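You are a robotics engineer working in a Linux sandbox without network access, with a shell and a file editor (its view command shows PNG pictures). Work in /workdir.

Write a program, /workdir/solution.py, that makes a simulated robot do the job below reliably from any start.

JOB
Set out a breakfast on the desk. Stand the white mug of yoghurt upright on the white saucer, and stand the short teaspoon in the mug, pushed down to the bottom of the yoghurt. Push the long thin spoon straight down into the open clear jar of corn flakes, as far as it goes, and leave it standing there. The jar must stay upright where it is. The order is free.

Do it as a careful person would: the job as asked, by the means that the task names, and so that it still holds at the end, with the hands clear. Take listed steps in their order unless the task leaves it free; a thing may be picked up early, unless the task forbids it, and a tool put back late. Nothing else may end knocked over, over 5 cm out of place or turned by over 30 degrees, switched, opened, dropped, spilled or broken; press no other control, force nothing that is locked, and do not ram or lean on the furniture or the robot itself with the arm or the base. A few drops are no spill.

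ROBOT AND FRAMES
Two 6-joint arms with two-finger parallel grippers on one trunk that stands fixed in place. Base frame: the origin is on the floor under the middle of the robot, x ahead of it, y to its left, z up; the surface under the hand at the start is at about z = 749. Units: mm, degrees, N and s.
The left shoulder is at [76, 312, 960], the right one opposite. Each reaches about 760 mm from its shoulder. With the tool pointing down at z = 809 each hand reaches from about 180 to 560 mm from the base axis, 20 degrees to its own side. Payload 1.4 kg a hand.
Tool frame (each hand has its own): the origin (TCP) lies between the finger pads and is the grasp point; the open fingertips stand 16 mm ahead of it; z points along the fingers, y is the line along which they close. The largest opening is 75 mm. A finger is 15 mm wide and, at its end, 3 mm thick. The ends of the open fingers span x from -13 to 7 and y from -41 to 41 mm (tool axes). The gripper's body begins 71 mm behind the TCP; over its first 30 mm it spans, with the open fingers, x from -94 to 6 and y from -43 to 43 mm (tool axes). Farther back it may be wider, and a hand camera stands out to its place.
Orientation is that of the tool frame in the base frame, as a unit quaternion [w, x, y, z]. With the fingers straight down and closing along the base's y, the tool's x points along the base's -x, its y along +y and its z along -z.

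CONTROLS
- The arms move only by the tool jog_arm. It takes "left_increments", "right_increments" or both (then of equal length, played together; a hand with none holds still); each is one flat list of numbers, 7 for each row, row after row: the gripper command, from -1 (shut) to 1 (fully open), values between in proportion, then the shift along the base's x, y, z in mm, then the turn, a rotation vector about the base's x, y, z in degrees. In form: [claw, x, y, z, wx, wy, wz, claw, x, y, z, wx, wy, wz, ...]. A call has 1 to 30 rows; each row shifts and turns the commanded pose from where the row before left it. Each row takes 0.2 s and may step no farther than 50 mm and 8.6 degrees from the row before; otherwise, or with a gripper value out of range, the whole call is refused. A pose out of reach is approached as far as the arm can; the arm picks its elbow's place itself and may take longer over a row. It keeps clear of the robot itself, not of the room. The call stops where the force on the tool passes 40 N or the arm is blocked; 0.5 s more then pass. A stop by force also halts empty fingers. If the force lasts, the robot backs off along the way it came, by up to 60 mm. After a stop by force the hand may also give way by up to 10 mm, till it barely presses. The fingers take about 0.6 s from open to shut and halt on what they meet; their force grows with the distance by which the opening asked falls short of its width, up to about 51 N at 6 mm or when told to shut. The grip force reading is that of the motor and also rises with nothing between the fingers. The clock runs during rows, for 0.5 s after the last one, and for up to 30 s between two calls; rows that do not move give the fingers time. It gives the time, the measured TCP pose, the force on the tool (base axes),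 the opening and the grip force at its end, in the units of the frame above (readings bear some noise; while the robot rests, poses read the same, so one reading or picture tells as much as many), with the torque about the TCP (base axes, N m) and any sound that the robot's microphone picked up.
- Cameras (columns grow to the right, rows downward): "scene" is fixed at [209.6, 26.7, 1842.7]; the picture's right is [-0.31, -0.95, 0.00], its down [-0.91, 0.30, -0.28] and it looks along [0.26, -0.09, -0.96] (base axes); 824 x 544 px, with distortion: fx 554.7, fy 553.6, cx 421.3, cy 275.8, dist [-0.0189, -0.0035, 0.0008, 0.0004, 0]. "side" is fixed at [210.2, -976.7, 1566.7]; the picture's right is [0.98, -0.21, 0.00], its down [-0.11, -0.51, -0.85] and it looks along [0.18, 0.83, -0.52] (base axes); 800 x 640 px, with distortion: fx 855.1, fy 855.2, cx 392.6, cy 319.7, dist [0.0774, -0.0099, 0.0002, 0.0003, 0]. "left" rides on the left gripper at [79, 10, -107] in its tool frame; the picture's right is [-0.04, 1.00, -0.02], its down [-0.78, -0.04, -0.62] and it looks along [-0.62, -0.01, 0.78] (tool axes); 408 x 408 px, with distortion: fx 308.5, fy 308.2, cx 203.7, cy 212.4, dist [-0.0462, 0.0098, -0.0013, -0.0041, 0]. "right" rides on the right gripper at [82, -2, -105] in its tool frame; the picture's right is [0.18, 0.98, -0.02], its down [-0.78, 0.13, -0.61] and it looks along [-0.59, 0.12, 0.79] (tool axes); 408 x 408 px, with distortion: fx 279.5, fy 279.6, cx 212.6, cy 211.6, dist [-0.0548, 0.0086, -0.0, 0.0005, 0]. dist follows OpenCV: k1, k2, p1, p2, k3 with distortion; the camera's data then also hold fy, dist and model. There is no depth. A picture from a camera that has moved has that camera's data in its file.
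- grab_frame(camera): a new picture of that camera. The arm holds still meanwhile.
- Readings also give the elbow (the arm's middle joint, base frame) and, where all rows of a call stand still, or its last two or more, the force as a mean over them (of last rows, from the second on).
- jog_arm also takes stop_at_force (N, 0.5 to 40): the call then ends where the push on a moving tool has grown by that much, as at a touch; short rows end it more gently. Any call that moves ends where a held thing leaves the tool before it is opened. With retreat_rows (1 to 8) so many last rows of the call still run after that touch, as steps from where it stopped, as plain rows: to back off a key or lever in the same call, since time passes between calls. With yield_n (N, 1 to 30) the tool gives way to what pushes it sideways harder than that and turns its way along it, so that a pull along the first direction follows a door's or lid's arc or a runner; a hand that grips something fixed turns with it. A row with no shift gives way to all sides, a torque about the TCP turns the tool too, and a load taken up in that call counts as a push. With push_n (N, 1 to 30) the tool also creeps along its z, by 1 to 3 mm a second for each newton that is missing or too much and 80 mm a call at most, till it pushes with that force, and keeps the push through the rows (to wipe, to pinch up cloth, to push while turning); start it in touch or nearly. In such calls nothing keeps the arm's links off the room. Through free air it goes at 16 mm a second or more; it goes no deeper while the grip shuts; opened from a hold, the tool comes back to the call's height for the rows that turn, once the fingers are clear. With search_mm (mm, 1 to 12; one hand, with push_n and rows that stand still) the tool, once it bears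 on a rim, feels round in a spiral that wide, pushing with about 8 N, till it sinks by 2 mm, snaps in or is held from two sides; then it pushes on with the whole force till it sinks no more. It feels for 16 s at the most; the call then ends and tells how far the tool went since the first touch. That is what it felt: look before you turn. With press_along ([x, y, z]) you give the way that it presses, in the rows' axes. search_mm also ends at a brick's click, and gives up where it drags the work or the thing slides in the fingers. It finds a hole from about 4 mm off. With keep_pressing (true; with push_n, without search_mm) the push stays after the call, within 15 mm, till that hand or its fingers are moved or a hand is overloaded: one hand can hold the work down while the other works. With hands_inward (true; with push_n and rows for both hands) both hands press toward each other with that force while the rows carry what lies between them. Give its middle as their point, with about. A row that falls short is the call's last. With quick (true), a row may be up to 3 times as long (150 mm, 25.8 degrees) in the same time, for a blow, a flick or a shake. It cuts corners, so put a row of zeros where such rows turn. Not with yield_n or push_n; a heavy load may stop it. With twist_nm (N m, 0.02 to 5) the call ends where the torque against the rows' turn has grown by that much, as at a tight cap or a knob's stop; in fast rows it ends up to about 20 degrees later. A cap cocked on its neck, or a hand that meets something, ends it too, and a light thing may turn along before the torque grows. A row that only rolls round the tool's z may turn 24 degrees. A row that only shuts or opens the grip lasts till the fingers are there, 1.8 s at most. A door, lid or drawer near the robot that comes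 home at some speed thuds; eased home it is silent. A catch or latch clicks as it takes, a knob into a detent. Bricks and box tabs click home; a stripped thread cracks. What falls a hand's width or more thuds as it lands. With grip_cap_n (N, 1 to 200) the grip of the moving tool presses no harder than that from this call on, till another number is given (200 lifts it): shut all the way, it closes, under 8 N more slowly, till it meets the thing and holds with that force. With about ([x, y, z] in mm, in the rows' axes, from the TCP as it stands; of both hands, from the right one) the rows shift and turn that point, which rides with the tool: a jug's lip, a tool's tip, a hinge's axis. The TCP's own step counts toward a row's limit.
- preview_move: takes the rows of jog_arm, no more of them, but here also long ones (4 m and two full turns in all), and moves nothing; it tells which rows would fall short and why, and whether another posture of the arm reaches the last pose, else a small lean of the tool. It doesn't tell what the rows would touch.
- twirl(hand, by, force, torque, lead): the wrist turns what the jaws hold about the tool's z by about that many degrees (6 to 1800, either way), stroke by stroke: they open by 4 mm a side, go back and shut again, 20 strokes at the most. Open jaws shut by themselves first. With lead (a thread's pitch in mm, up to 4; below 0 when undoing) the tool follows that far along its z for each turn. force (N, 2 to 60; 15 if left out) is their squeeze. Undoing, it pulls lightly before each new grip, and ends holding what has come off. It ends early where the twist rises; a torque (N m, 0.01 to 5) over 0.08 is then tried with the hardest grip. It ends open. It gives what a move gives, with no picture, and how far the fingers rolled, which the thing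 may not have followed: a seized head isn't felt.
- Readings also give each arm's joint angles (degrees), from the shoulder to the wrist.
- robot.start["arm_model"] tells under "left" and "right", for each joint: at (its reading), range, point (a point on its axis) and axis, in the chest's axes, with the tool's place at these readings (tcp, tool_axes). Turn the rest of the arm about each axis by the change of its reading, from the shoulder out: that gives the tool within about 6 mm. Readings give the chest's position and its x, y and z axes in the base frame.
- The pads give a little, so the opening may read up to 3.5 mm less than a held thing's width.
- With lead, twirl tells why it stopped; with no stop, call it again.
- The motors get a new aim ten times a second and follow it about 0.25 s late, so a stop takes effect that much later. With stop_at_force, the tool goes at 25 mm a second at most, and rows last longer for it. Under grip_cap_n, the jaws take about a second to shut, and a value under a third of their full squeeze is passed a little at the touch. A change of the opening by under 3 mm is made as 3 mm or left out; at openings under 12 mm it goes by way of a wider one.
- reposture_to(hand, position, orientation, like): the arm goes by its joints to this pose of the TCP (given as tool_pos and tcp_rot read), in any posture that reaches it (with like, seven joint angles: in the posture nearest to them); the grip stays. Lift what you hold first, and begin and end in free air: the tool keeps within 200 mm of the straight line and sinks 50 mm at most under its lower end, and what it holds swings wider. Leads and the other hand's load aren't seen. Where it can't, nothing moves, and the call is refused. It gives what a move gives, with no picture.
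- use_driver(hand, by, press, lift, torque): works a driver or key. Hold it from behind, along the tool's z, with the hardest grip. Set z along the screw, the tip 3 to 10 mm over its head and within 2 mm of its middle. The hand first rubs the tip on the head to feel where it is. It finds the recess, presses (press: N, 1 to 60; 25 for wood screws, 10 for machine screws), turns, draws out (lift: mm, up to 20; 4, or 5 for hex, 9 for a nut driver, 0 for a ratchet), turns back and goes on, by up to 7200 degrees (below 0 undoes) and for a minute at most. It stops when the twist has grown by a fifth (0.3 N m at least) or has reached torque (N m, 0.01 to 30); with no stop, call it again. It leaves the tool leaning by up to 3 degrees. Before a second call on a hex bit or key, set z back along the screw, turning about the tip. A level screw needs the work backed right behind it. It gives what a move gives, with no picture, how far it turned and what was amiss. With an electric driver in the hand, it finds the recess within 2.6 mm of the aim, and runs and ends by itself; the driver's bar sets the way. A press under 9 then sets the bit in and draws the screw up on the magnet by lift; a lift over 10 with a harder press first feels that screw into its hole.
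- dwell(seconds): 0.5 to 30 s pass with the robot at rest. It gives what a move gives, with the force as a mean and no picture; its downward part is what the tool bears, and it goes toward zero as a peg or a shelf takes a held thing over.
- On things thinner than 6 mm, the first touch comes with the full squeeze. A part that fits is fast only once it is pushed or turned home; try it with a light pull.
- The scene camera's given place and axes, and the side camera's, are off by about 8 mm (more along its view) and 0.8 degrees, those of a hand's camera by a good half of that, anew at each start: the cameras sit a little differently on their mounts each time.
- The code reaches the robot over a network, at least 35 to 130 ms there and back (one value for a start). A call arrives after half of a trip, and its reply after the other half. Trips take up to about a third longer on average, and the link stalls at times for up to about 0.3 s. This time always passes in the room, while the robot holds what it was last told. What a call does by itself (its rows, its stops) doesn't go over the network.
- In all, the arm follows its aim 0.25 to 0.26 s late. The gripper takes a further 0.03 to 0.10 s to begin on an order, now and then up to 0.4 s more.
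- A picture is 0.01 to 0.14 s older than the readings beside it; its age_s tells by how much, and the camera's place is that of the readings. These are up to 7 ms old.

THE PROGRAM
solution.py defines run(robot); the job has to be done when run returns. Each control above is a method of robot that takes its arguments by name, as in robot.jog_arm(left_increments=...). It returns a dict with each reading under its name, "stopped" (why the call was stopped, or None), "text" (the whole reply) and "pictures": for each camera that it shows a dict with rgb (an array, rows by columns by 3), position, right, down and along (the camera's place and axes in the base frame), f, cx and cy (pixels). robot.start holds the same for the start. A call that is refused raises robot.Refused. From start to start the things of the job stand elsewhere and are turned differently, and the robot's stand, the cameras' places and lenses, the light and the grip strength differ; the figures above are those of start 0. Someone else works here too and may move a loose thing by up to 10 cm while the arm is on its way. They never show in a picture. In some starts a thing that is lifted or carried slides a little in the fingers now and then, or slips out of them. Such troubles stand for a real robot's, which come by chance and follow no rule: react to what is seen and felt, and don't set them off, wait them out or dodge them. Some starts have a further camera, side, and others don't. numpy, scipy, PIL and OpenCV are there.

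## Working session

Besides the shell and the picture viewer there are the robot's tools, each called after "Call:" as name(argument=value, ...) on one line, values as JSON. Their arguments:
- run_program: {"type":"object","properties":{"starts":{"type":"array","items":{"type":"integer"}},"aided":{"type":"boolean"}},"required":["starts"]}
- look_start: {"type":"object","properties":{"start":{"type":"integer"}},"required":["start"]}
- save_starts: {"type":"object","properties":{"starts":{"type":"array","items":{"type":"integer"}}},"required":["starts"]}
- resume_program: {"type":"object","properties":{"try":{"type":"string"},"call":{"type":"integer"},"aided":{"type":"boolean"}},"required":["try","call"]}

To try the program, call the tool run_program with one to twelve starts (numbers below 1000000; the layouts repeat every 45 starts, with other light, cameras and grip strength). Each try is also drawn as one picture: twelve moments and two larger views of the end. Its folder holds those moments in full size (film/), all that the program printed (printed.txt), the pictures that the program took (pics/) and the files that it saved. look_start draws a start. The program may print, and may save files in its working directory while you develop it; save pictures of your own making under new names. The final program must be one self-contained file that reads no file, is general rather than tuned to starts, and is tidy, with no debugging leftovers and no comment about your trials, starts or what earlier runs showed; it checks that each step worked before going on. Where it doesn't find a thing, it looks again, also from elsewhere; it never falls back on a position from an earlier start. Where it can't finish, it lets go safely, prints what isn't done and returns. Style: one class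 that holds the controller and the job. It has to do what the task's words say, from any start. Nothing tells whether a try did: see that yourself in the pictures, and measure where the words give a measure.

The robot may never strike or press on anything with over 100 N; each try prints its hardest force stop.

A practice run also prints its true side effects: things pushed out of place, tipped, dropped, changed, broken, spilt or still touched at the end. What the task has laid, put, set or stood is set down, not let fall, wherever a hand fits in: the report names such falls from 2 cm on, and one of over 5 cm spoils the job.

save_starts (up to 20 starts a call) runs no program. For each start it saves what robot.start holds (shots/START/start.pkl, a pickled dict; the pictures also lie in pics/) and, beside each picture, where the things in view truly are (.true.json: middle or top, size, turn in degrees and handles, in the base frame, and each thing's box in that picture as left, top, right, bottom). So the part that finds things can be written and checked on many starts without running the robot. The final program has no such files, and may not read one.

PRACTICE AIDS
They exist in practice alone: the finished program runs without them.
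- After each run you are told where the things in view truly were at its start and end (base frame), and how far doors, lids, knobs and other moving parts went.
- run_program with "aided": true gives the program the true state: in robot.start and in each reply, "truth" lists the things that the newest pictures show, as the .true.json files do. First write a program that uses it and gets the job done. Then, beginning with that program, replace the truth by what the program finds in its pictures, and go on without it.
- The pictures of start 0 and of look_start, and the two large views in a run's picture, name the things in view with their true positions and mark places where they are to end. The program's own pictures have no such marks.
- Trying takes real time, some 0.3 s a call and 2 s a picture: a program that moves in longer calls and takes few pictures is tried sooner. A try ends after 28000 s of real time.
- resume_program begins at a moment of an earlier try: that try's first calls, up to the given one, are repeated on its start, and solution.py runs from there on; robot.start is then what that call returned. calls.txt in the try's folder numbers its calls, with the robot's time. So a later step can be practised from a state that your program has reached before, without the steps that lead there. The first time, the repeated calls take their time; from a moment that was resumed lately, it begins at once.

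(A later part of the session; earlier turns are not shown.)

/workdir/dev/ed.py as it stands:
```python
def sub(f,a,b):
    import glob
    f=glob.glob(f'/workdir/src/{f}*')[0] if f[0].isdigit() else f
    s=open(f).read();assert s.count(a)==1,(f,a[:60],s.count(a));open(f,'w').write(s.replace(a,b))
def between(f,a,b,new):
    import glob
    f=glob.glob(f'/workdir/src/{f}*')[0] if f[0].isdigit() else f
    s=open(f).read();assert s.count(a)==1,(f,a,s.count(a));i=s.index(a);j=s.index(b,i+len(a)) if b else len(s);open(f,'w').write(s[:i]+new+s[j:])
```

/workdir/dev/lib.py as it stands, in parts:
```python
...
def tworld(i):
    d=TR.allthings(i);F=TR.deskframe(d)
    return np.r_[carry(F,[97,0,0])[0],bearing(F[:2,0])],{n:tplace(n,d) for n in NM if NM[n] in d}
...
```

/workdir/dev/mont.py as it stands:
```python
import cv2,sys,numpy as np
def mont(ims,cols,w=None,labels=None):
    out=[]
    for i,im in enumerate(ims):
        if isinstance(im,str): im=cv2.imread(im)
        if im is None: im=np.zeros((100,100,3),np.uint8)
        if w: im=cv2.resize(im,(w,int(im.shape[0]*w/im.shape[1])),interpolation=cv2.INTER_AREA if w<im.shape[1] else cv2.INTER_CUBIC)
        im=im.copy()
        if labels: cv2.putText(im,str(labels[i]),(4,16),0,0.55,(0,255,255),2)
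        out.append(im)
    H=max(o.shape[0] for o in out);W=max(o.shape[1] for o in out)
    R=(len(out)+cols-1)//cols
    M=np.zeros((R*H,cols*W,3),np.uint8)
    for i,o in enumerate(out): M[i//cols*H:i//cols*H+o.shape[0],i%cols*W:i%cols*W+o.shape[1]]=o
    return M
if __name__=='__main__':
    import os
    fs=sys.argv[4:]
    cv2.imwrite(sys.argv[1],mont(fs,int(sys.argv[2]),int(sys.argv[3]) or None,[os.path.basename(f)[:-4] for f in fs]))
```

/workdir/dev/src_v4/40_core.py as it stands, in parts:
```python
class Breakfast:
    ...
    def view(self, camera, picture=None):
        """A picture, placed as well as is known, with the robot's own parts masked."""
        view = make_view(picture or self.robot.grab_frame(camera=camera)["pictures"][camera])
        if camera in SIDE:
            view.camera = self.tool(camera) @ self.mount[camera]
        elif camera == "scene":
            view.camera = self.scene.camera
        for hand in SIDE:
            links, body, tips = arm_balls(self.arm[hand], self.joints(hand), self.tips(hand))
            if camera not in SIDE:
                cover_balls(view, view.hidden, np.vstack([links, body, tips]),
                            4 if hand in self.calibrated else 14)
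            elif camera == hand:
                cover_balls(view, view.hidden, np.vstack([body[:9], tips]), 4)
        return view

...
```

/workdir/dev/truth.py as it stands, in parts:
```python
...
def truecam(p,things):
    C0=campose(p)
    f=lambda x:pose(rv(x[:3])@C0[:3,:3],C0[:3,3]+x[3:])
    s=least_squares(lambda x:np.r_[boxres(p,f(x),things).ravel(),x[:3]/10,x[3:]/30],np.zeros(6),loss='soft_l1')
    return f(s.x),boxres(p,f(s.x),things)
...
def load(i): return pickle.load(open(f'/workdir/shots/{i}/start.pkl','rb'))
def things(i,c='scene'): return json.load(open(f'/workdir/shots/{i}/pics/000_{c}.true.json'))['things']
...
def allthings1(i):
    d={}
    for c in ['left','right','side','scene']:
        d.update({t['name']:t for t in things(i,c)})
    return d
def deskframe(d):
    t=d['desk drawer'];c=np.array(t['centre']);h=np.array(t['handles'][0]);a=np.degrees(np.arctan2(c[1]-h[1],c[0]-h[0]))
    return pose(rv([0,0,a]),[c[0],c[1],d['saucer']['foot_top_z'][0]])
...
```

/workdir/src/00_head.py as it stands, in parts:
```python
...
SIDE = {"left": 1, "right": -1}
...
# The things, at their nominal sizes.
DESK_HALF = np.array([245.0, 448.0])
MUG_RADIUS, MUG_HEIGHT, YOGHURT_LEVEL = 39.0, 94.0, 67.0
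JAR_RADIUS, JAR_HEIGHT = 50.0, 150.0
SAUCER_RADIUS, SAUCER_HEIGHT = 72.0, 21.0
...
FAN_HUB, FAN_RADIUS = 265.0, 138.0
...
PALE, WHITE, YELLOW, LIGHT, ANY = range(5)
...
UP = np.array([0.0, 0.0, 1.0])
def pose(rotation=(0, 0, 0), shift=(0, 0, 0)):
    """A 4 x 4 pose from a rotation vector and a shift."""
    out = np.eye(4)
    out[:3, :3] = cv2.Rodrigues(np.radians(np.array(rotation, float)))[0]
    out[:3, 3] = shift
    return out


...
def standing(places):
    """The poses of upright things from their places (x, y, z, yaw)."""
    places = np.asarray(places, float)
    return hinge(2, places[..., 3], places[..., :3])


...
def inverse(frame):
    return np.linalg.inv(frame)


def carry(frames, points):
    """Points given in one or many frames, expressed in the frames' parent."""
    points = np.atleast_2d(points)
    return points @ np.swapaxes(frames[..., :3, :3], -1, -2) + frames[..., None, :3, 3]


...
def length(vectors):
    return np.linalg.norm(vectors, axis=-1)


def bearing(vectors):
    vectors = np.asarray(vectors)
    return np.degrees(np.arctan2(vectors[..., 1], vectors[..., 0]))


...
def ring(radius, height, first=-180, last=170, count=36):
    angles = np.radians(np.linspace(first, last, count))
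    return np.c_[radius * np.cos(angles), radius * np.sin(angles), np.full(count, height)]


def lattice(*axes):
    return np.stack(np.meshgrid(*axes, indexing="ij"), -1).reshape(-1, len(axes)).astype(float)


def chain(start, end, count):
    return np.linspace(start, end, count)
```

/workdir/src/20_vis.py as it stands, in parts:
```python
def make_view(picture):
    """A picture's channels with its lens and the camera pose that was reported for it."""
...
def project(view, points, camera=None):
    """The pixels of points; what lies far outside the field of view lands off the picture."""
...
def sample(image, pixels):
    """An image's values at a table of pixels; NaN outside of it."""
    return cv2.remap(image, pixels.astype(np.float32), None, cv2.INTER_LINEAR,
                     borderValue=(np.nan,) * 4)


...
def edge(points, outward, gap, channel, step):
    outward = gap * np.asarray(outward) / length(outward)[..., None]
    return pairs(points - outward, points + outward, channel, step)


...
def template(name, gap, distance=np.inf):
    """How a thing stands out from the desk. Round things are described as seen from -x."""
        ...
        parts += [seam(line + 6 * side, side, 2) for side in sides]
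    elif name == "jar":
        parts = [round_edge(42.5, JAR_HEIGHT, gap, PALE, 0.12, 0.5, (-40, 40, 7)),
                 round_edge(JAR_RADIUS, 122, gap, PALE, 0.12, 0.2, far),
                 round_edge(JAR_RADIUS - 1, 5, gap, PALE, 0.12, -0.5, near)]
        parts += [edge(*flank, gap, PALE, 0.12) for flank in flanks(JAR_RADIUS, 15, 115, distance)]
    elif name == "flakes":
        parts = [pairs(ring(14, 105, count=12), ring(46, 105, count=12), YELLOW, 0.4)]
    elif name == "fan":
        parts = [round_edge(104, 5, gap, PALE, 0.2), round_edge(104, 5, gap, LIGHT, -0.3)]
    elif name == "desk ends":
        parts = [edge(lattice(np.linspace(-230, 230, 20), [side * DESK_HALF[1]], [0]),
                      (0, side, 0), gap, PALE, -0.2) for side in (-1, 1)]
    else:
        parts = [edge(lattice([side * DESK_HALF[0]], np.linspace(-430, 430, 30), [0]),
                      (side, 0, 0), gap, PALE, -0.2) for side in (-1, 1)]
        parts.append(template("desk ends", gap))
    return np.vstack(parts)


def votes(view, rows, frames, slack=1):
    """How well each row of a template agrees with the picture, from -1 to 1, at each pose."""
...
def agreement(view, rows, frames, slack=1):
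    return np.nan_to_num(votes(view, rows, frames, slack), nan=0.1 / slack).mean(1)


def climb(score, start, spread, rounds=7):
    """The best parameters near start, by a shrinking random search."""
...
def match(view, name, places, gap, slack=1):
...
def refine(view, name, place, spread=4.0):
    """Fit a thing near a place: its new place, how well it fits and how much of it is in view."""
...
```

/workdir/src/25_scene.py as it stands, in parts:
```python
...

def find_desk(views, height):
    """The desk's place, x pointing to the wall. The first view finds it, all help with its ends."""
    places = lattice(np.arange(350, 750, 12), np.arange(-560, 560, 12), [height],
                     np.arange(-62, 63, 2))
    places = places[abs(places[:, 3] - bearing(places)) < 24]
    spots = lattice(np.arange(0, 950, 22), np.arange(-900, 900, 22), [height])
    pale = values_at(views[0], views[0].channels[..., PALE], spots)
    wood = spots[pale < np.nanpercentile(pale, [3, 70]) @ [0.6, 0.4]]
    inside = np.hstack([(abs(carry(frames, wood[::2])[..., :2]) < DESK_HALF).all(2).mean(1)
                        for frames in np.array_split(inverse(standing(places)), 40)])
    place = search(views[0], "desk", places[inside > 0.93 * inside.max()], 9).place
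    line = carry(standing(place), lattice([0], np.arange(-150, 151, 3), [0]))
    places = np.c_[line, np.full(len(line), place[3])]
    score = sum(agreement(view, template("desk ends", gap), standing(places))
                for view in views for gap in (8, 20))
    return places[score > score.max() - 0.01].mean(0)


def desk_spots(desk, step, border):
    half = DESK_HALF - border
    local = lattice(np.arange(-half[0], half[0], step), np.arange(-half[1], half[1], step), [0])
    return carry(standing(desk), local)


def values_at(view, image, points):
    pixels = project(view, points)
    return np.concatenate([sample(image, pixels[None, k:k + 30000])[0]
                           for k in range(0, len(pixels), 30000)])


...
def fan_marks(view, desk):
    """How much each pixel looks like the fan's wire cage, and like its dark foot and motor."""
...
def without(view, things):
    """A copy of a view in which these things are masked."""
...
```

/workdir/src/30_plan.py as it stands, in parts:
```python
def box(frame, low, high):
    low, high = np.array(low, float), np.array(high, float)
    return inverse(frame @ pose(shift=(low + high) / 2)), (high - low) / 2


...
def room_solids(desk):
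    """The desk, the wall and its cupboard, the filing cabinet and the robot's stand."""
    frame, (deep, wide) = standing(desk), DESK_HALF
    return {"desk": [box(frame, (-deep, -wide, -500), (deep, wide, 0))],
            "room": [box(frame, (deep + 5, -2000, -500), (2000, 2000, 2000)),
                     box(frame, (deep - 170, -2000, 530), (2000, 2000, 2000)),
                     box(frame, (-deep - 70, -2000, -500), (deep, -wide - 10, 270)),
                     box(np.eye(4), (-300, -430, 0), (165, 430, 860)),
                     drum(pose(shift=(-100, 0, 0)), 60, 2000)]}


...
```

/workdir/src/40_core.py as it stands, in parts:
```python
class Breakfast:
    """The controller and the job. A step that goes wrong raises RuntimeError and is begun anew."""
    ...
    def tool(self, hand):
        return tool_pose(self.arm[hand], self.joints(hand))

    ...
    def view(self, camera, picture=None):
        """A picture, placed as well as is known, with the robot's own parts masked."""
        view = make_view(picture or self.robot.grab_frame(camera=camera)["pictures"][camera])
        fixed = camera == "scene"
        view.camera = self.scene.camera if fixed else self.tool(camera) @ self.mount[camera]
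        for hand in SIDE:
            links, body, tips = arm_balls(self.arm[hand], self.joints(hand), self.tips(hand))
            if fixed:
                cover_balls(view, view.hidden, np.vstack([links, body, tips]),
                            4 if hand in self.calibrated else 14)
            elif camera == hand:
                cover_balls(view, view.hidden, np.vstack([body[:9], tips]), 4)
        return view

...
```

Call:
save_starts(starts=[3020,3021,3022,3023,3024,3025,3026,3027,3028,3029,3030,3031,3032,3033,3034,3035,3036,3037,3039,3041])

```text
shots/3020: start.pkl, pics/000_scene.true.json, pics/000_right.true.json, pics/000_left.true.json, pics/000_side.true.json
shots/3021: start.pkl, pics/000_scene.true.json, pics/000_right.true.json, pics/000_left.true.json, pics/000_side.true.json
shots/3022: start.pkl, pics/000_scene.true.json, pics/000_right.true.json, pics/000_left.true.json, pics/000_side.true.json
shots/3023: start.pkl, pics/000_scene.true.json, pics/000_right.true.json, pics/000_left.true.json, pics/000_side.true.json
shots/3024: start.pkl, pics/000_scene.true.json, pics/000_right.true.json, pics/000_left.true.json, pics/000_side.true.json
shots/3025: start.pkl, pics/000_scene.true.json, pics/000_right.true.json, pics/000_left.true.json, pics/000_side.true.json
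shots/3026: start.pkl, pics/000_scene.true.json, pics/000_right.true.json, pics/000_left.true.json, pics/000_side.true.json
shots/3027: start.pkl, pics/000_scene.true.json, pics/000_right.true.json, pics/000_left.true.json, pics/000_side.true.json
shots/3028: start.pkl, pics/000_scene.true.json, pics/000_right.true.json, pics/000_left.true.json, pics/000_side.true.json
shots/3029: start.pkl, pics/000_scene.true.json, pics/000_right.true.json, pics/000_left.true.json, pics/000_side.true.json
shots/3030: start.pkl, pics/000_scene.true.json, pics/000_right.true.json, pics/000_left.true.json, pics/000_side.true.json
shots/3031: start.pkl, pics/000_scene.true.json, pics/000_right.true.json, pics/000_left.true.json, pics/000_side.true.json
shots/3032: start.pkl, pics/000_scene.true.json, pics/000_right.true.json, pics/000_left.true.json, pics/000_side.true.json
shots/3033: start.pkl, pics/000_scene.true.json, pics/000_right.true.json, pics/000_left.true.json, pics/000_side.true.json
shots/3034: start.pkl, pics/000_scene.true.json, pics/000_right.true.json, pics/000_left.true.json, pics/000_side.true.json
shots/3035: start.pkl, pics/000_scene.true.json, pics/000_right.true.json, pics/000_left.true.json, pics/000_side.true.json
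shots/3036: start.pkl, pics/000_scene.true.json, pics/000_right.true.json, pics/000_left.true.json, pics/000_side.true.json
shots/3037: start.pkl, pics/000_scene.true.json, pics/000_right.true.json, pics/000_left.true.json, pics/000_side.true.json
shots/3039: start.pkl, pics/000_scene.true.json, pics/000_right.true.json, pics/000_left.true.json, pics/000_side.true.json
shots/3041: start.pkl, pics/000_scene.true.json, pics/000_right.true.json, pics/000_left.true.json, pics/000_side.true.json
```

Call:
save_starts(starts=[3042,3043,3044,3045,3046,3047,3048,3049,3050,3051,3052,3053,3054,3055,3056,3057,3058,3059,3060,3061])

```text
shots/3042: start.pkl, pics/000_scene.true.json, pics/000_right.true.json, pics/000_left.true.json, pics/000_side.true.json
shots/3043: start.pkl, pics/000_scene.true.json, pics/000_right.true.json, pics/000_left.true.json, pics/000_side.true.json
shots/3044: start.pkl, pics/000_scene.true.json, pics/000_right.true.json, pics/000_left.true.json, pics/000_side.true.json
shots/3045: start.pkl, pics/000_scene.true.json, pics/000_right.true.json, pics/000_left.true.json, pics/000_side.true.json
shots/3046: start.pkl, pics/000_scene.true.json, pics/000_right.true.json, pics/000_left.true.json, pics/000_side.true.json
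shots/3047: start.pkl, pics/000_scene.true.json, pics/000_right.true.json, pics/000_left.true.json, pics/000_side.true.json
shots/3048: start.pkl, pics/000_scene.true.json, pics/000_right.true.json, pics/000_left.true.json, pics/000_side.true.json
shots/3049: start.pkl, pics/000_scene.true.json, pics/000_right.true.json, pics/000_left.true.json, pics/000_side.true.json
shots/3050: start.pkl, pics/000_scene.true.json, pics/000_right.true.json, pics/000_left.true.json, pics/000_side.true.json
shots/3051: start.pkl, pics/000_scene.true.json, pics/000_right.true.json, pics/000_left.true.json, pics/000_side.true.json
shots/3052: start.pkl, pics/000_scene.true.json, pics/000_right.true.json, pics/000_left.true.json, pics/000_side.true.json
shots/3053: start.pkl, pics/000_scene.true.json, pics/000_right.true.json, pics/000_left.true.json, pics/000_side.true.json
shots/3054: start.pkl, pics/000_scene.true.json, pics/000_right.true.json, pics/000_left.true.json, pics/000_side.true.json
shots/3055: start.pkl, pics/000_scene.true.json, pics/000_right.true.json, pics/000_left.true.json, pics/000_side.true.json
shots/3056: start.pkl, pics/000_scene.true.json, pics/000_right.true.json, pics/000_left.true.json, pics/000_side.true.json
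shots/3057: start.pkl, pics/000_scene.true.json, pics/000_right.true.json, pics/000_left.true.json, pics/000_side.true.json
shots/3058: start.pkl, pics/000_scene.true.json, pics/000_right.true.json, pics/000_left.true.json, pics/000_side.true.json
shots/3059: start.pkl, pics/000_scene.true.json, pics/000_right.true.json, pics/000_left.true.json, pics/000_side.true.json
shots/3060: start.pkl, pics/000_scene.true.json, pics/000_right.true.json, pics/000_left.true.json, pics/000_side.true.json
shots/3061: start.pkl, pics/000_scene.true.json, pics/000_right.true.json, pics/000_left.true.json, pics/000_side.true.json
```

Call:
save_starts(starts=[3062,3063,3064,3065,3066,3067,3068,3069,3070,3071,3072,3073,3074,3075,3076,3077,3078,3079,3080,3081])

```text
shots/3062: start.pkl, pics/000_scene.true.json, pics/000_right.true.json, pics/000_left.true.json, pics/000_side.true.json
shots/3063: start.pkl, pics/000_scene.true.json, pics/000_right.true.json, pics/000_left.true.json, pics/000_side.true.json
shots/3064: start.pkl, pics/000_scene.true.json, pics/000_right.true.json, pics/000_left.true.json, pics/000_side.true.json
shots/3065: start.pkl, 
shots/3066: start.pkl, pics/000_scene.true.json, pics/000_right.true.json, pics/000_left.true.json, pics/000_side.true.json
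shots/3067: start.pkl, pics/000_scene.true.json, pics/000_right.true.json, pics/000_left.true.json, pics/000_side.true.json
shots/3068: start.pkl, pics/000_scene.true.json, pics/000_right.true.json, pics/000_left.true.json, pics/000_side.true.json
shots/3069: start.pkl, pics/000_scene.true.json, pics/000_right.true.json, pics/000_left.true.json, pics/000_side.true.json
shots/3070: start.pkl, pics/000_scene.true.json, pics/000_right.true.json, pics/000_left.true.json, pics/000_side.true.json
shots/3071: start.pkl, pics/000_scene.true.json, pics/000_right.true.json, pics/000_left.true.json, pics/000_side.true.json
shots/3072: start.pkl, pics/000_scene.true.json, pics/000_right.true.json, pics/000_left.true.json, pics/000_side.true.json
shots/3073: start.pkl, pics/000_scene.true.json, pics/000_right.true.json, pics/000_left.true.json, pics/000_side.true.json
shots/3074: start.pkl, pics/000_scene.true.json, pics/000_right.true.json, pics/000_left.true.json, pics/000_side.true.json
shots/3075: start.pkl, pics/000_scene.true.json, pics/000_right.true.json, pics/000_left.true.json, pics/000_side.true.json
shots/3076: start.pkl, pics/000_scene.true.json, pics/000_right.true.json, pics/000_left.true.json, pics/000_side.true.json
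shots/3077: start.pkl, pics/000_scene.true.json, pics/000_right.true.json, pics/000_left.true.json, pics/000_side.true.json
shots/3078: start.pkl, pics/000_scene.true.json, pics/000_right.true.json, pics/000_left.true.json, pics/000_side.true.json
shots/3079: start.pkl, pics/000_scene.true.json, pics/000_right.true.json, pics/000_left.true.json, pics/000_side.true.json
shots/3080: start.pkl, pics/000_scene.true.json, pics/000_right.true.json, pics/000_left.true.json, pics/000_side.true.json
shots/3081: start.pkl, pics/000_scene.true.json, pics/000_right.true.json, pics/000_left.true.json, pics/000_side.true.json
```

Call:
save_starts(starts=[3082,3084,3086,3087,3088,3089,3090,3091,3092,3093,3094,3095,3096,3097,3098,3099,3100,3101,3102,3103])

```text
shots/3082: start.pkl, pics/000_scene.true.json, pics/000_right.true.json, pics/000_left.true.json, pics/000_side.true.json
shots/3084: start.pkl, pics/000_scene.true.json, pics/000_right.true.json, pics/000_left.true.json, pics/000_side.true.json
shots/3086: start.pkl, pics/000_scene.true.json, pics/000_right.true.json, pics/000_left.true.json, pics/000_side.true.json
shots/3087: start.pkl, pics/000_scene.true.json, pics/000_right.true.json, pics/000_left.true.json, pics/000_side.true.json
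shots/3088: start.pkl, pics/000_scene.true.json, pics/000_right.true.json, pics/000_left.true.json, pics/000_side.true.json
shots/3089: start.pkl, pics/000_scene.true.json, pics/000_right.true.json, pics/000_left.true.json, pics/000_side.true.json
shots/3090: start.pkl, pics/000_scene.true.json, pics/000_right.true.json, pics/000_left.true.json, pics/000_side.true.json
shots/3091: start.pkl, pics/000_scene.true.json, pics/000_right.true.json, pics/000_left.true.json, pics/000_side.true.json
shots/3092: start.pkl, pics/000_scene.true.json, pics/000_right.true.json, pics/000_left.true.json, pics/000_side.true.json
shots/3093: start.pkl, pics/000_scene.true.json, pics/000_right.true.json, pics/000_left.true.json, pics/000_side.true.json
shots/3094: start.pkl, pics/000_scene.true.json, pics/000_right.true.json, pics/000_left.true.json, pics/000_side.true.json
shots/3095: start.pkl, pics/000_scene.true.json, pics/000_right.true.json, pics/000_left.true.json, pics/000_side.true.json
shots/3096: start.pkl, pics/000_scene.true.json, pics/000_right.true.json, pics/000_left.true.json, pics/000_side.true.json
shots/3097: start.pkl, pics/000_scene.true.json, pics/000_right.true.json, pics/000_left.true.json, pics/000_side.true.json
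shots/3098: start.pkl, pics/000_scene.true.json, pics/000_right.true.json, pics/000_left.true.json, pics/000_side.true.json
shots/3099: start.pkl, pics/000_scene.true.json, pics/000_right.true.json, pics/000_left.true.json, pics/000_side.true.json
shots/3100: start.pkl, pics/000_scene.true.json, pics/000_right.true.json, pics/000_left.true.json, pics/000_side.true.json
shots/3101: start.pkl, pics/000_scene.true.json, pics/000_right.true.json, pics/000_left.true.json, pics/000_side.true.json
shots/3102: start.pkl, pics/000_scene.true.json, pics/000_right.true.json, pics/000_left.true.json, pics/000_side.true.json
shots/3103: start.pkl, pics/000_scene.true.json, pics/000_right.true.json, pics/000_left.true.json, pics/000_side.true.json
```

Call:
save_starts(starts=[3104,3105,3106,3107,3108,3109,3110,3111,3112,3113,3114,3115,3116,3117,3118,3119,3120,3121,3122,3123])

```text
shots/3104: start.pkl, pics/000_scene.true.json, pics/000_right.true.json, pics/000_left.true.json, pics/000_side.true.json
shots/3105: start.pkl, pics/000_scene.true.json, pics/000_right.true.json, pics/000_left.true.json, pics/000_side.true.json
shots/3106: start.pkl, pics/000_scene.true.json, pics/000_right.true.json, pics/000_left.true.json, pics/000_side.true.json
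shots/3107: start.pkl, pics/000_scene.true.json, pics/000_right.true.json, pics/000_left.true.json, pics/000_side.true.json
shots/3108: start.pkl, pics/000_scene.true.json, pics/000_right.true.json, pics/000_left.true.json, pics/000_side.true.json
shots/3109: start.pkl, pics/000_scene.true.json, pics/000_right.true.json, pics/000_left.true.json, pics/000_side.true.json
shots/3110: start.pkl, pics/000_scene.true.json, pics/000_right.true.json, pics/000_left.true.json, pics/000_side.true.json
shots/3111: start.pkl, pics/000_scene.true.json, pics/000_right.true.json, pics/000_left.true.json, pics/000_side.true.json
shots/3112: start.pkl, pics/000_scene.true.json, pics/000_right.true.json, pics/000_left.true.json, pics/000_side.true.json
shots/3113: start.pkl, pics/000_scene.true.json, pics/000_right.true.json, pics/000_left.true.json, pics/000_side.true.json
shots/3114: start.pkl, pics/000_scene.true.json, pics/000_right.true.json, pics/000_left.true.json, pics/000_side.true.json
shots/3115: start.pkl, pics/000_scene.true.json, pics/000_right.true.json, pics/000_left.true.json, pics/000_side.true.json
shots/3116: start.pkl, pics/000_scene.true.json, pics/000_right.true.json, pics/000_left.true.json, pics/000_side.true.json
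shots/3117: start.pkl, pics/000_scene.true.json, pics/000_right.true.json, pics/000_left.true.json, pics/000_side.true.json
shots/3118: start.pkl, pics/000_scene.true.json, pics/000_right.true.json, pics/000_left.true.json, pics/000_side.true.json
shots/3119: start.pkl, pics/000_scene.true.json, pics/000_right.true.json, pics/000_left.true.json, pics/000_side.true.json
shots/3120: start.pkl, pics/000_scene.true.json, pics/000_right.true.json, pics/000_left.true.json, pics/000_side.true.json
shots/3121: start.pkl, pics/000_scene.true.json, pics/000_right.true.json, pics/000_left.true.json, pics/000_side.true.json
shots/3122: start.pkl, pics/000_scene.true.json, pics/000_right.true.json, pics/000_left.true.json, pics/000_side.true.json
shots/3123: start.pkl, pics/000_scene.true.json, pics/000_right.true.json, pics/000_left.true.json, pics/000_side.true.json
```

Call:
save_starts(starts=[3124,3125,3126,3127,3129,3131,3132,3133,3134,3135,3136,3137,3138,3139,3140,3141,3142,3143,3144,3145])

```text
shots/3124: start.pkl, pics/000_scene.true.json, pics/000_right.true.json, pics/000_left.true.json, pics/000_side.true.json
shots/3125: start.pkl, pics/000_scene.true.json, pics/000_right.true.json, pics/000_left.true.json, pics/000_side.true.json
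shots/3126: start.pkl, pics/000_scene.true.json, pics/000_right.true.json, pics/000_left.true.json, pics/000_side.true.json
shots/3127: start.pkl, pics/000_scene.true.json, pics/000_right.true.json, pics/000_left.true.json, pics/000_side.true.json
shots/3129: start.pkl, pics/000_scene.true.json, pics/000_right.true.json, pics/000_left.true.json, pics/000_side.true.json
shots/3131: start.pkl, pics/000_scene.true.json, pics/000_right.true.json, pics/000_left.true.json, pics/000_side.true.json
shots/3132: start.pkl, pics/000_scene.true.json, pics/000_right.true.json, pics/000_left.true.json, pics/000_side.true.json
shots/3133: start.pkl, pics/000_scene.true.json, pics/000_right.true.json, pics/000_left.true.json, pics/000_side.true.json
shots/3134: start.pkl, pics/000_scene.true.json, pics/000_right.true.json, pics/000_left.true.json, pics/000_side.true.json
shots/3135: start.pkl, pics/000_scene.true.json, pics/000_right.true.json, pics/000_left.true.json, pics/000_side.true.json
shots/3136: start.pkl, pics/000_scene.true.json, pics/000_right.true.json, pics/000_left.true.json, pics/000_side.true.json
shots/3137: start.pkl, pics/000_scene.true.json, pics/000_right.true.json, pics/000_left.true.json, pics/000_side.true.json
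shots/3138: start.pkl, pics/000_scene.true.json, pics/000_right.true.json, pics/000_left.true.json, pics/000_side.true.json
shots/3139: start.pkl, pics/000_scene.true.json, pics/000_right.true.json, pics/000_left.true.json, pics/000_side.true.json
shots/3140: start.pkl, pics/000_scene.true.json, pics/000_right.true.json, pics/000_left.true.json, pics/000_side.true.json
shots/3141: start.pkl, pics/000_scene.true.json, pics/000_right.true.json, pics/000_left.true.json, pics/000_side.true.json
shots/3142: start.pkl, pics/000_scene.true.json, pics/000_right.true.json, pics/000_left.true.json, pics/000_side.true.json
shots/3143: start.pkl, pics/000_scene.true.json, pics/000_right.true.json, pics/000_left.true.json, pics/000_side.true.json
shots/3144: start.pkl, pics/000_scene.true.json, pics/000_right.true.json, pics/000_left.true.json, pics/000_side.true.json
shots/3145: start.pkl, pics/000_scene.true.json, pics/000_right.true.json, pics/000_left.true.json, pics/000_side.true.json
```

```bash
cd /workdir/dev; export OMP_NUM_THREADS=1 OPENBLAS_NUM_THREADS=1
cat > u2.py <<'E'
from lib import *
print(len(TR.STARTS),sum(os.path.exists(f'../shots/{i}/pics/000_side.png') for i in TR.STARTS));C=Counter();R={}
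for i in TR.STARTS:
    d=TR.allthings1(i);C.update(list(d))
    if 'desk drawer' not in d or 'saucer' not in d: continue
    F=TR.deskframe(d)@pose(shift=(97,0,0))
    for n in d:
        if 'first aid' in n: R.setdefault(n,[]).append(np.r_[carry(inverse(F),d[n]['centre'])[0],d[n]['size']])
print(C)
for n in R: print(n,len(R[n]),np.percentile(R[n],[0,50,100],axis=0))
E
python3 u2.py
```

```text
243 243
Counter({'diner mug': 243, 'saucer': 243, 'teaspoon': 243, 'soda spoon': 243, 'corn flakes jar': 243, 'desk drawer': 243, 'dial': 242, 'kitchen timer': 242, 'desk fan vanes': 236, 'desk fan': 236, 'desk fan speed dial': 232, 'permit file drawer': 194, 'corn flakes jar cap': 146, 'sales ledger': 105})
```

```bash
cd /workdir/dev; export OMP_NUM_THREADS=1 OPENBLAS_NUM_THREADS=1
cat > u3.py <<'E'
from lib import *
def cam(i):
    p=TR.load(i)['pictures']['scene'];v=make_view(p);v.camera=inverse(standing(tworld(i)[0]))@TR.truecam(p,TR.things(i))[0];return v
U={1999:(644,352),1029:(508,470),1053:(119,237),9:(131,138),18:(127,311),1005:(193,243),42:(673,312)};V={i:cam(i) for i in U}
s=least_squares(lambda x:np.ravel([project(V[i],x)-U[i] for i in U]),[100,100,550]);print(s.x,s.fun)
v=cam(1059)
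for u in ((392,38),(62,33)): print(least_squares(lambda x:project(v,np.r_[250,x])-u,[100,550]).x)
E
python3 u3.py; grep -n "def find_fan" -A24 ../src/25_scene.py | head -30
```

```text
[111.1  26.4 484.7] [ -1.7  -4.3   0.6  -0.2  -1.6  13.3  -2.4  19.2   2.9   0.5  -9.1 -29.2   0.9   2.9]
[ 21.2 333.6]
[485.8 341.2]
97:def find_fan(views, desk):
98-    """The fan, which faces away from the wall. The first view finds it, all help with its foot."""
99-    view, (wires, dark) = views[0], fan_marks(views[0], desk)
100-    cage = np.vstack([ring(r, x, -20, 200, 12)[:, [2, 0, 1]] for r, x in ((125, 37), (100, 62))])
101-    motor = lattice([-100, -75, -50], [-35, 0, 35], [0, 25])
102-    parts = ((wires, cage + FAN_HUB * UP), (np.fmax(dark, 0.5 * wires), motor + FAN_HUB * UP),
103-             (np.fmax(dark, wires), ring(92, 8, count=18)))
104-
105-    def score(places):
106-        marks = [sample(mark, project(view, carry(standing(places), points)))
107-                 for mark, points in parts]
108-        feet = sum(match(other, "fan", places, 10) for other in views)
109-        return np.nan_to_num(np.hstack(marks), nan=0.2).mean(1) + feet
110-
111-    def cover(place):
112-        inside = without(view, {"fan": place}).hidden > 0
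113-        return np.nansum(np.maximum(wires, 0.3 * np.minimum(dark, 0))[inside])
114-
115-    spots, yaws = desk_spots(desk, 12, 60), desk[3] + np.arange(110, 251, 10)
116-    places = np.c_[np.repeat(spots, len(yaws), 0), np.tile(yaws, len(spots))]
117-    foot = climb(score, places[score(places).argmax()], [6, 6, 0, 5], 4)[:3]
118-    return max((np.r_[foot, yaw] for yaw in np.arange(yaws[0], yaws[-1], 4)), key=cover)
119-
120-
121-def without(view, things):
```

```bash
cd /workdir/dev; export OMP_NUM_THREADS=1 OPENBLAS_NUM_THREADS=1
cat >> u3.py <<'E'
s=least_squares(lambda x:np.ravel([project(V[i],x)-U[i] for i in U]),[100,100,550],loss='cauchy',f_scale=2);print(s.x,s.fun)
for u in ((392,38),(62,33)): print(least_squares(lambda x:project(v,np.r_[s.x[0],x])-u,[100,550]).x)
ims=[];I=[1999,1029,1053,9,18,1005,42,1059,65,5,3010,3021]
for i in I:
    v=cam(i);im=TR.load(i)['pictures']['scene']['rgb'][...,::-1].copy();P=lattice([111,250],[26,430],[485,900])
    for a in P:
        for b in P:
            if (a!=b).sum()==1: cv2.polylines(im,[np.int32(project(v,chain(a,b,20)))],False,(0,0,255),2)
    ims.append(im)
cv2.imwrite('m1.png',mont(ims,4,400,I))
E
python3 u3.py
```

```text
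[111.1  26.4 484.7] [ -1.7  -4.3   0.6  -0.2  -1.6  13.3  -2.4  19.2   2.9   0.5  -9.1 -29.2   0.9   2.9]
[ 21.2 333.6]
[485.8 341.2]
[107.2  22.9 501.2] [ -1.4  -9.6  -0.8  -4.2  -2.7   0.8  -3.9   6.5   0.7  -4.7 -10.3 -42.5   2.7  -0.4]
[ 14.2 514.1]
[360.4 519.8]
```

View /workdir/dev/m1.png

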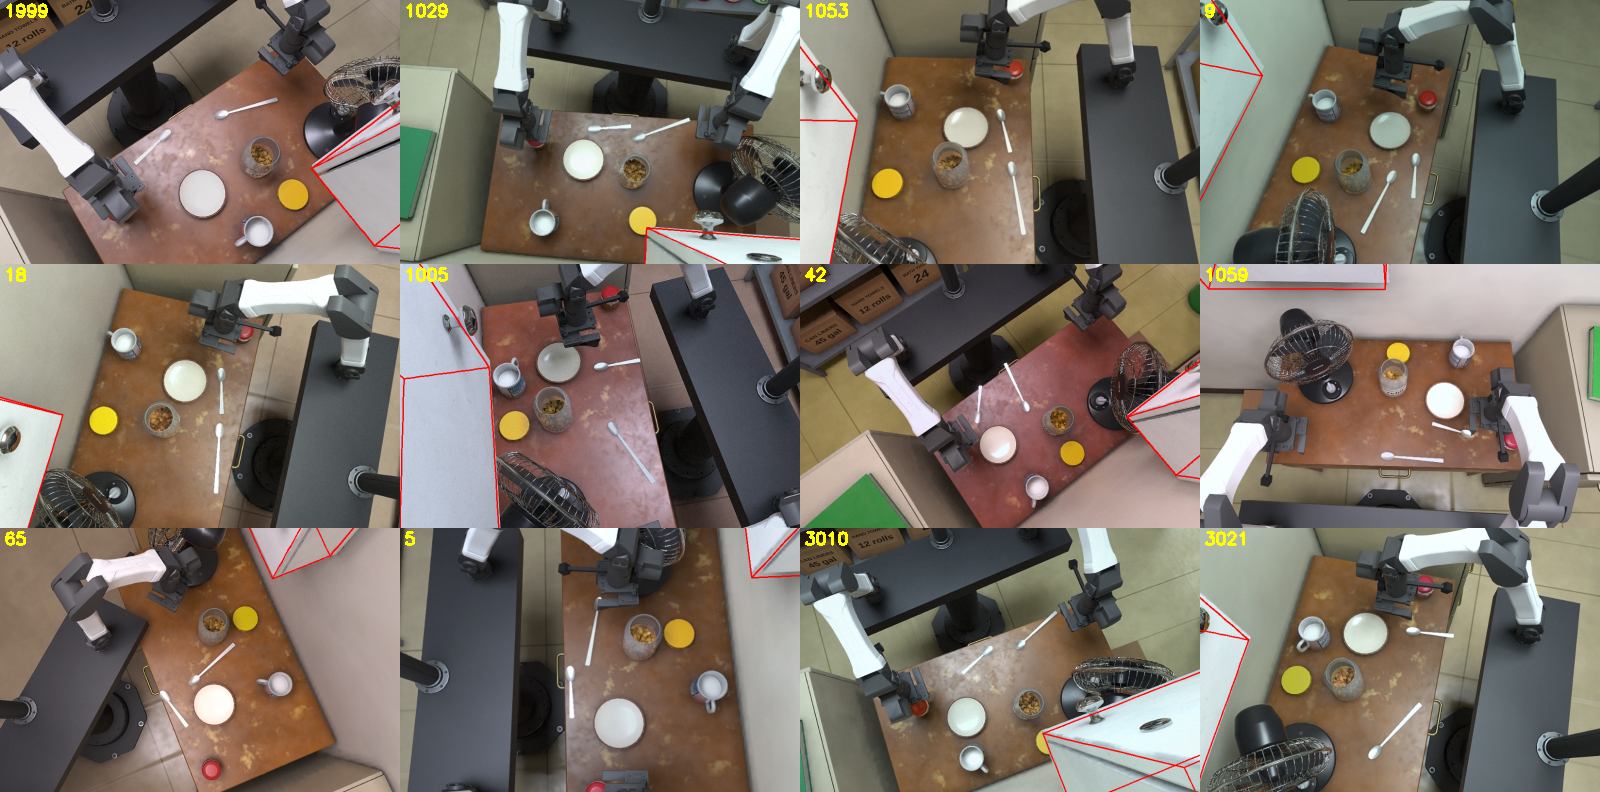

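```bash
cd /workdir/dev; export OMP_NUM_THREADS=1 OPENBLAS_NUM_THREADS=1
cat > e.py <<'E'
from ed import *
sub('00','DESK_HALF = np.array([245.0, 448.0])\n','DESK_HALF = np.array([245.0, 448.0])\nCUPBOARD = np.array([[105.0, 20, 485], [250, 385, 950]])  # corners, from the middle of the desk\n')
sub('25','''    elif name == "fan":
        head''','''    elif name == "cupboard":
        parts = [lattice(*chain(*CUPBOARD, 6).T)]
    elif name == "fan":
        head''')
sub('30','box(frame, (deep - 170, -2000, 530), (2000, 2000, 2000)),','box(frame, CUPBOARD[0] - (30, 0, 0), CUPBOARD[1]),')
between('40','        fixed = camera == "scene"\n','        for hand in SIDE:','''        if camera in SIDE:
            view.camera = self.tool(camera) @ self.mount[camera]
        elif camera == "scene":
            view.camera = self.scene.camera
''')
sub('40','            if fixed:\n','            if camera not in SIDE:\n')
E
python3 e.py
cat > f5.py <<'E'
from lib import *
import warnings;warnings.simplefilter('ignore')
def fan_vals(view, desk, places):
    wires,dark=fan_marks(view,desk)
    cage = np.vstack([ring(r, x, -20, 200, 12)[:, [2, 0, 1]] for r, x in ((125, 37), (100, 62))])
    motor = lattice([-100, -75, -50], [-35, 0, 35], [0, 25])
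    parts = ((wires, cage + FAN_HUB * UP), (np.fmax(dark, 0.5 * wires), motor + FAN_HUB * UP),
             (np.fmax(dark, wires), ring(92, 8, count=18)),(np.fmax(dark, wires), ring(55, 20, count=12)))
    v=[np.nan_to_num(sample(mark, project(view, carry(standing(places), points)))).mean(1) for mark, points in parts]
    return v+[np.repeat(np.nan_to_num(votes(view,template('fan',g),standing(places[::8]))).mean(1),8) for g in (10,25)]
def one(i):
    S=TR.load(i);B=Breakfast(SimpleNamespace(start=S));D,W=tworld(i)
    if 'fan' not in W: return
    V=B.first_views+[B.view('side',S['pictures']['side'])];desk=find_desk(V[:3],749)
    V=[without(v,{'cupboard':desk}) for v in V]
    spots,yaws=desk_spots(desk,12,75),desk[3]+np.arange(110,251,20)
    P=np.c_[np.repeat(spots,len(yaws),0),np.tile(yaws,len(spots))]
    return i,np.float32(P),np.float16([fan_vals(v,desk,P) for v in V]),W['fan'],desk,D
from multiprocessing import Pool
O=[o for o in Pool(2).map(one,TR.STARTS) if o];pickle.dump(O,open('f5.pkl','wb'))
for i,P,M,t,desk,D in O:
    e=carry(inverse(standing(D)),desk[:3])[0]
    if length(e[:2])>32 or abs(desk[3]-D[3])>3: print('desk',i,e,desk[3]-D[3])
E
time python3 f5.py
cat > f6.py <<'E'
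from lib import *
O=pickle.load(open('f5.pkl','rb'))
def test(nm,Wt):
    E=[];Wt=np.float32(Wt).ravel()
    for i,P,M,t,*_ in O:
        s=Wt@np.float32(M).reshape(24,-1);e=length((P-t)[:,:2]);E.append((round(float(s[e<45].max()-s[e>80].max()),2),i,int(e[s.argmax()])))
    print(nm,np.percentile([e[2] for e in E],[50,90,99]),sorted(E)[:6],[e[1:] for e in E if e[2]>42])
full=[.4,.3,.3,0,1,0];Z=[0]*6
for nm,a,h in [('old',full,[0,0,0,0,1,0]),('same',full,full),('foot',full,[0,0,.3,.3,.5,.5]),('same2',[.4,.3,.3,.2,.7,.3],[.4,.3,.3,.2,.7,.3]),('same3',[.6,.3,.3,.3,.5,.5],[.6,.3,.3,.3,.5,.5])]:
    test(nm,[a,h,h,Z]);test(nm+'+side',[a,h,h,a])
E
python3 f6.py
```

```text
desk 1038 [-20.7  41.5   7. ] -0.18426587720448717
desk 3004 [34.3 -5.3 -4. ] 0.1694854237668082
desk 3007 [ 7.9 33.5  0. ] -0.4119226763562853
desk 3017 [-33.4  -9.9  -8. ] 0.1535496343618643
desk 3022 [25.7 22.9 -6. ] -0.27508183884130677
desk 3058 [ 29. -87.  -6.] -0.728921426000456
desk 3089 [  -1.4 -211.4  -10. ] -0.25482409504423975
desk 3097 [-32.3  -2.6   0. ] -0.6702434223199825
desk 3108 [  -1.2 -188.5    7. ] -0.24434252825304448
desk 3134 [  5.3  10.7 -10. ] 5.593200766184113
desk 3142 [-34.    0.9   0. ] 0.5392933614485949
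real	2m59.589s
user	5m38.431s
sys	0m7.161s
Traceback (most recent call last):
  File "/workdir/dev/f6.py", line 10, in <module>
    test(nm,[a,h,h,Z]);test(nm+'+side',[a,h,h,a])
    ~~~~^^^^^^^^^^^^^^
  File "/workdir/dev/f6.py", line 6, in test
    s=Wt@np.float32(M).reshape(24,-1);e=length((P-t)[:,:2]);E.append((round(float(s[e<45].max()-s[e>80].max()),2),i,int(e[s.argmax()])))
                                                                                  ~~~~~~~~~~~^^
ValueError: zero-size array to reduction operation maximum which has no identity
```

```bash
cd /workdir/dev; export OMP_NUM_THREADS=1 OPENBLAS_NUM_THREADS=1
cat > u4.py <<'E'
from lib import *
rows=[]
for i in map(int,sys.argv[1:]):
    S=TR.load(i);B=Breakfast(SimpleNamespace(start=S));D,W=tworld(i);V=B.first_views[:3]+[B.view('side',S['pictures']['side'])];desk=find_desk(V[:3],749);ims=[]
    T=template('desk',0)[:,:3]
    for k,v in zip(('scene',*SIDE,'side'),V):
        im=S['pictures'][k]['rgb'][...,::-1].copy()
        for d,c in ((D,(0,255,0)),(desk,(0,0,255))):
            for u in project(v,carry(standing(d),T)): cv2.circle(im,tuple(np.int32(u).tolist()),3,c,-1)
        ims.append(cv2.resize(im,None,fx=300/len(im),fy=300/len(im),interpolation=cv2.INTER_AREA))
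    rows.append(np.hstack(ims))
cv2.imwrite('m1.png',mont(rows,1,None,sys.argv[1:]))
E
python3 u4.py 3058 3089 3108 3134
```

```text
(no output)
```

View /workdir/dev/m1.png

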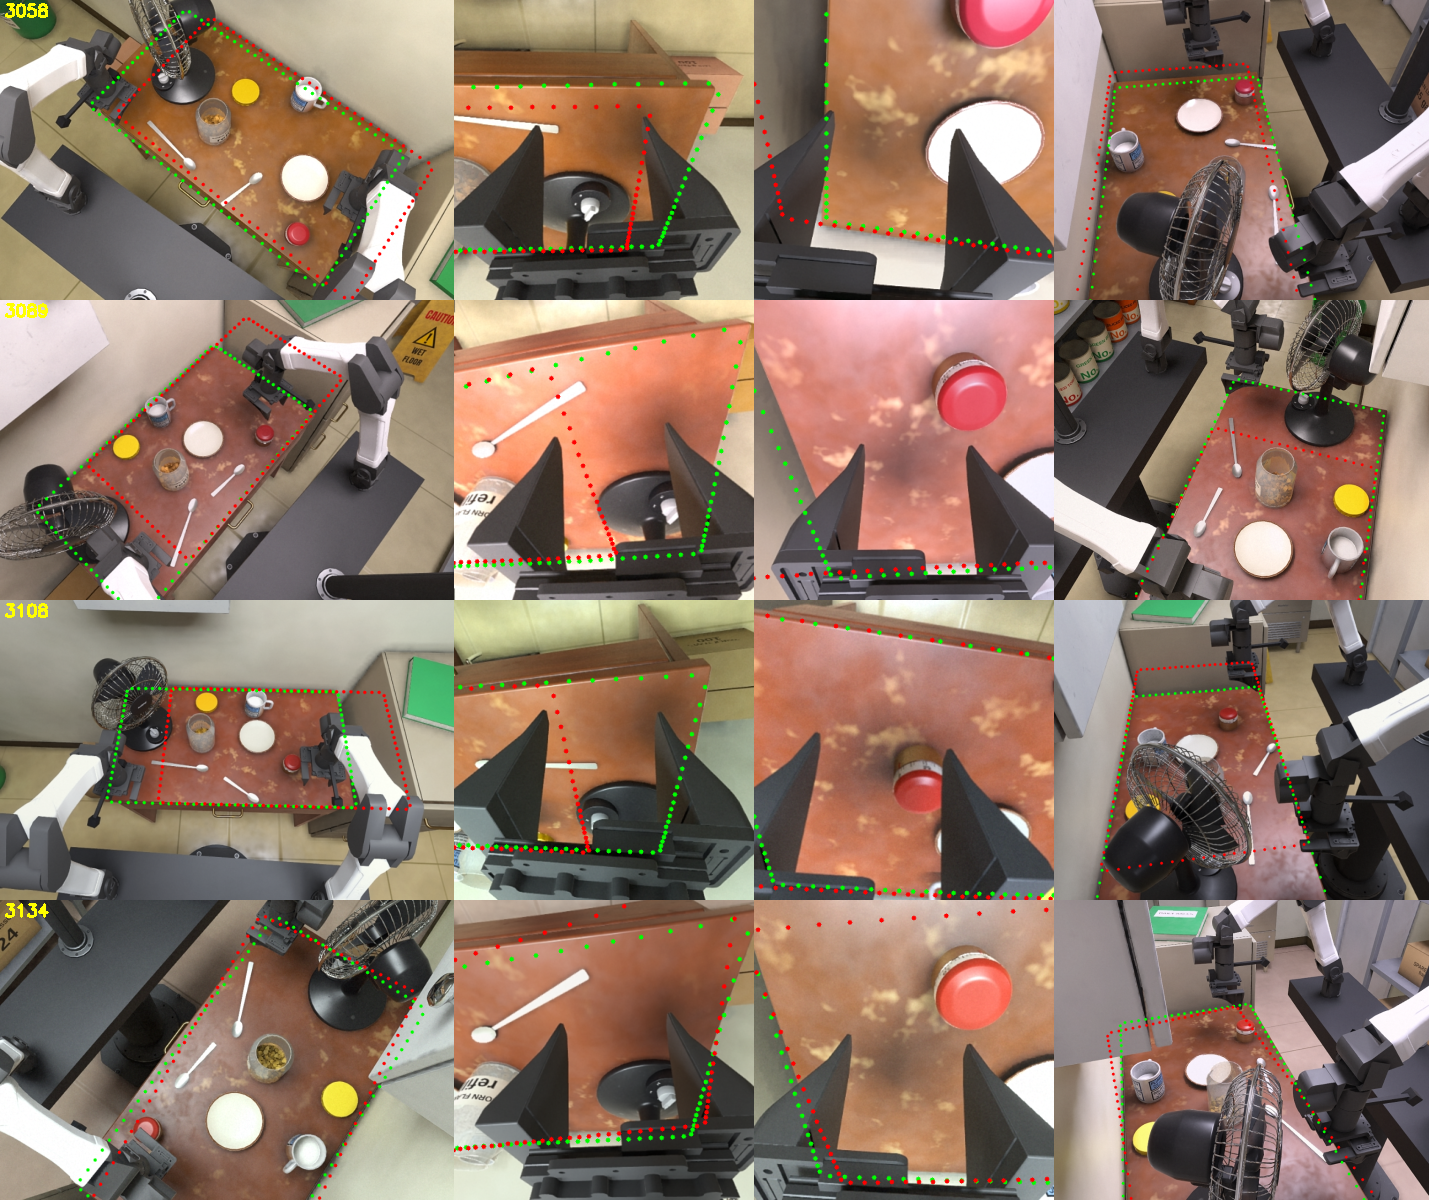

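```bash
cd /workdir/dev; export OMP_NUM_THREADS=1 OPENBLAS_NUM_THREADS=1
cat > e.py <<'E'
from ed import *
between('25','def find_desk(views, height):','def desk_spots(','''def find_desk(views, height):
    """The desk's place, x pointing to the wall. All views find it, the first one fits it."""
    spots = lattice(np.arange(0, 950, 26), np.arange(-900, 900, 26), [height])
    pales = [values_at(view, view.channels[..., PALE], spots) for view in views]
    wood = spots[np.any([pale < np.nanpercentile(pale, [3, 70]) @ [0.6, 0.4] for pale in pales], 0)]

    def cover(places):
        return np.hstack([(abs(carry(frames, wood)[..., :2]) < DESK_HALF).all(2).mean(1)
                          for frames in np.array_split(inverse(standing(places)), 60)])

    def score(places):
        edges = [agreement(view, template("desk", 20), standing(places)) for view in views]
        return cover(places) + np.mean(edges, 0) + 0.5 * match(views[0], "desk", places, 9)

    places = lattice(np.arange(350, 750, 12), np.arange(-560, 560, 12), [height],
                     np.arange(-62, 63, 2))
    places = places[abs(places[:, 3] - bearing(places)) < 24]
    places = places[np.argsort(-cover(places))[:3000]]
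    place = climb(score, places[score(places).argmax()], [6, 6, 0, 1], 3)
    return refine(views[0], "desk", place, 6).place


''')
between('20','    elif name == "desk ends":','    return np.vstack(parts)','''    else:
        sides = (lattice([DESK_HALF[0]], np.linspace(-430, 430, 30), [0]),
                 lattice(np.linspace(-230, 230, 20), [DESK_HALF[1]], [0]))
        parts = [edge(sign * side, sign * side.mean(0), gap, PALE, -0.2)
                 for side, sign in product(sides, (-1, 1))]
''')
E
python3 e.py
cat > tc.py <<'E'
from lib import *
pickle.dump({i:(TR.truecam(TR.load(i)['pictures']['scene'],TR.things(i))[0],*tworld(i)) for i in TR.STARTS},open('tc.pkl','wb'))
E
python3 tc.py
cat > u5.py <<'E'
from lib import *
TC=pickle.load(open('tc.pkl','rb'))
def one(i):
    S=TR.load(i);B=Breakfast(SimpleNamespace(start=S));C,D,W=TC[i];V=B.first_views[:3]+[B.view('side',S['pictures']['side'])];t0=time.time()
    o=[find_desk(V[:3],749)];t0=time.time()-t0;V[0].camera=C;o+=[find_desk(V,D[2])]
    return [np.r_[carry(inverse(standing(D)),d[:3])[0,:2],d[3]-D[3],t0] for d in o]
from multiprocessing import Pool
I=[int(a) for a in sys.argv[1:]] or TR.STARTS
X=np.array(Pool(2).map(one,I))
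for k,lim in ((0,(36,36,2)),(1,(10,18,1.2))):
    print(np.percentile(X[:,k],[5,50,95],axis=0).T.round(1).tolist())
    for i,x in zip(I,X[:,k]):
        if (abs(x[:3])>lim).any(): print(' ',i,x[:3])
E
time python3 u5.py
```

```text
[[-22.8, -1.4, 21.0], [-19.2, 0.9, 20.9], [-0.7, 0.1, 1.3], [1.4, 1.6, 1.7]]
  1 [-22.2  -1.5   3. ]
  1037 [-23.   10.8   2.3]
  1038 [-20.7  39.8  -0.2]
  3039 [8.2 9.4 3.2]
  3076 [-8.3 -6.1  2.4]
  3089 [-15.7  -7.8   2.5]
  3108 [-14.3   3.8   2.2]
  3132 [10.1 -9.1  2.7]
  3134 [-8.7  7.   4.2]
[[-4.9, -2.1, 0.3], [-5.2, -1.2, 2.2], [-0.3, 0.2, 0.8], [1.4, 1.6, 1.7]]
  8 [-12.6  -5.3   2.6]
  14 [ -2.7 -20.8   0.3]
  1005 [-9.  -5.3  2.1]
  3052 [-9.5  0.9  1.4]
  3058 [ -3.1 -32.2   0.4]
  3059 [-10.5  -5.    1.9]
  3089 [-9.4  1.7  1.4]
real	6m59.444s
user	13m17.849s
sys	0m11.831s
```

```bash
cd /workdir/dev; export OMP_NUM_THREADS=1 OPENBLAS_NUM_THREADS=1
cat > u6.py <<'E'
from lib import *
TC=pickle.load(open('tc.pkl','rb'));ims=[];I=[1,8,1005,3039,3089,3134]
for i in I:
    S=TR.load(i);B=Breakfast(SimpleNamespace(start=S));C,D,W=TC[i];V=B.first_views[:3];V[0].camera=C;d=find_desk(V,D[2]);t=refine(V[0],'desk',D,3).place
    print(i,d-D,t-D,[(100*match(V[0],'desk',np.array([d,t]),g,s)).round().tolist() for g,s in ((20,1),(9,1),(5,1),(2.5,3))])
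    im=S['pictures']['scene']['rgb'][...,::-1].copy()
    for u in project(V[0],carry(standing(d),template('desk',0)[:,:3])): cv2.circle(im,tuple(np.int32(u).tolist()),2,(0,255,0),-1)
    ims.append(im)
cv2.imwrite('m1.png',mont(ims,3,540,I))
E
python3 u6.py
```

```text
1 [-3.3  0.7  0.   0.1] [-3.2  0.6  0.   0.1] [[37.0, 37.0], [37.0, 37.0], [34.0, 34.0], [14.0, 14.0]]
8 [-3.6  0.7  0.   0.8] [-4.1  0.5  0.   0.9] [[46.0, 46.0], [38.0, 38.0], [32.0, 32.0], [10.0, 10.0]]
1005 [-9.8 -4.1  0.   2.1] [-2.5  0.6  0.   0.5] [[42.0, 41.0], [39.0, 24.0], [32.0, 25.0], [11.0, 14.0]]
3039 [-2.2  0.1  0.  -0.3] [-2.2 -0.9  0.  -0.3] [[33.0, 32.0], [33.0, 33.0], [27.0, 27.0], [12.0, 12.0]]
3089 [-9.3  1.2  0.   1.4] [-3.6  3.4  0.   0.5] [[45.0, 44.0], [35.0, 36.0], [34.0, 28.0], [10.0, 10.0]]
3134 [-4.6 -2.1  0.   0. ] [-4.6 -1.9  0.   0. ] [[24.0, 24.0], [25.0, 25.0], [29.0, 29.0], [9.0, 9.0]]
```

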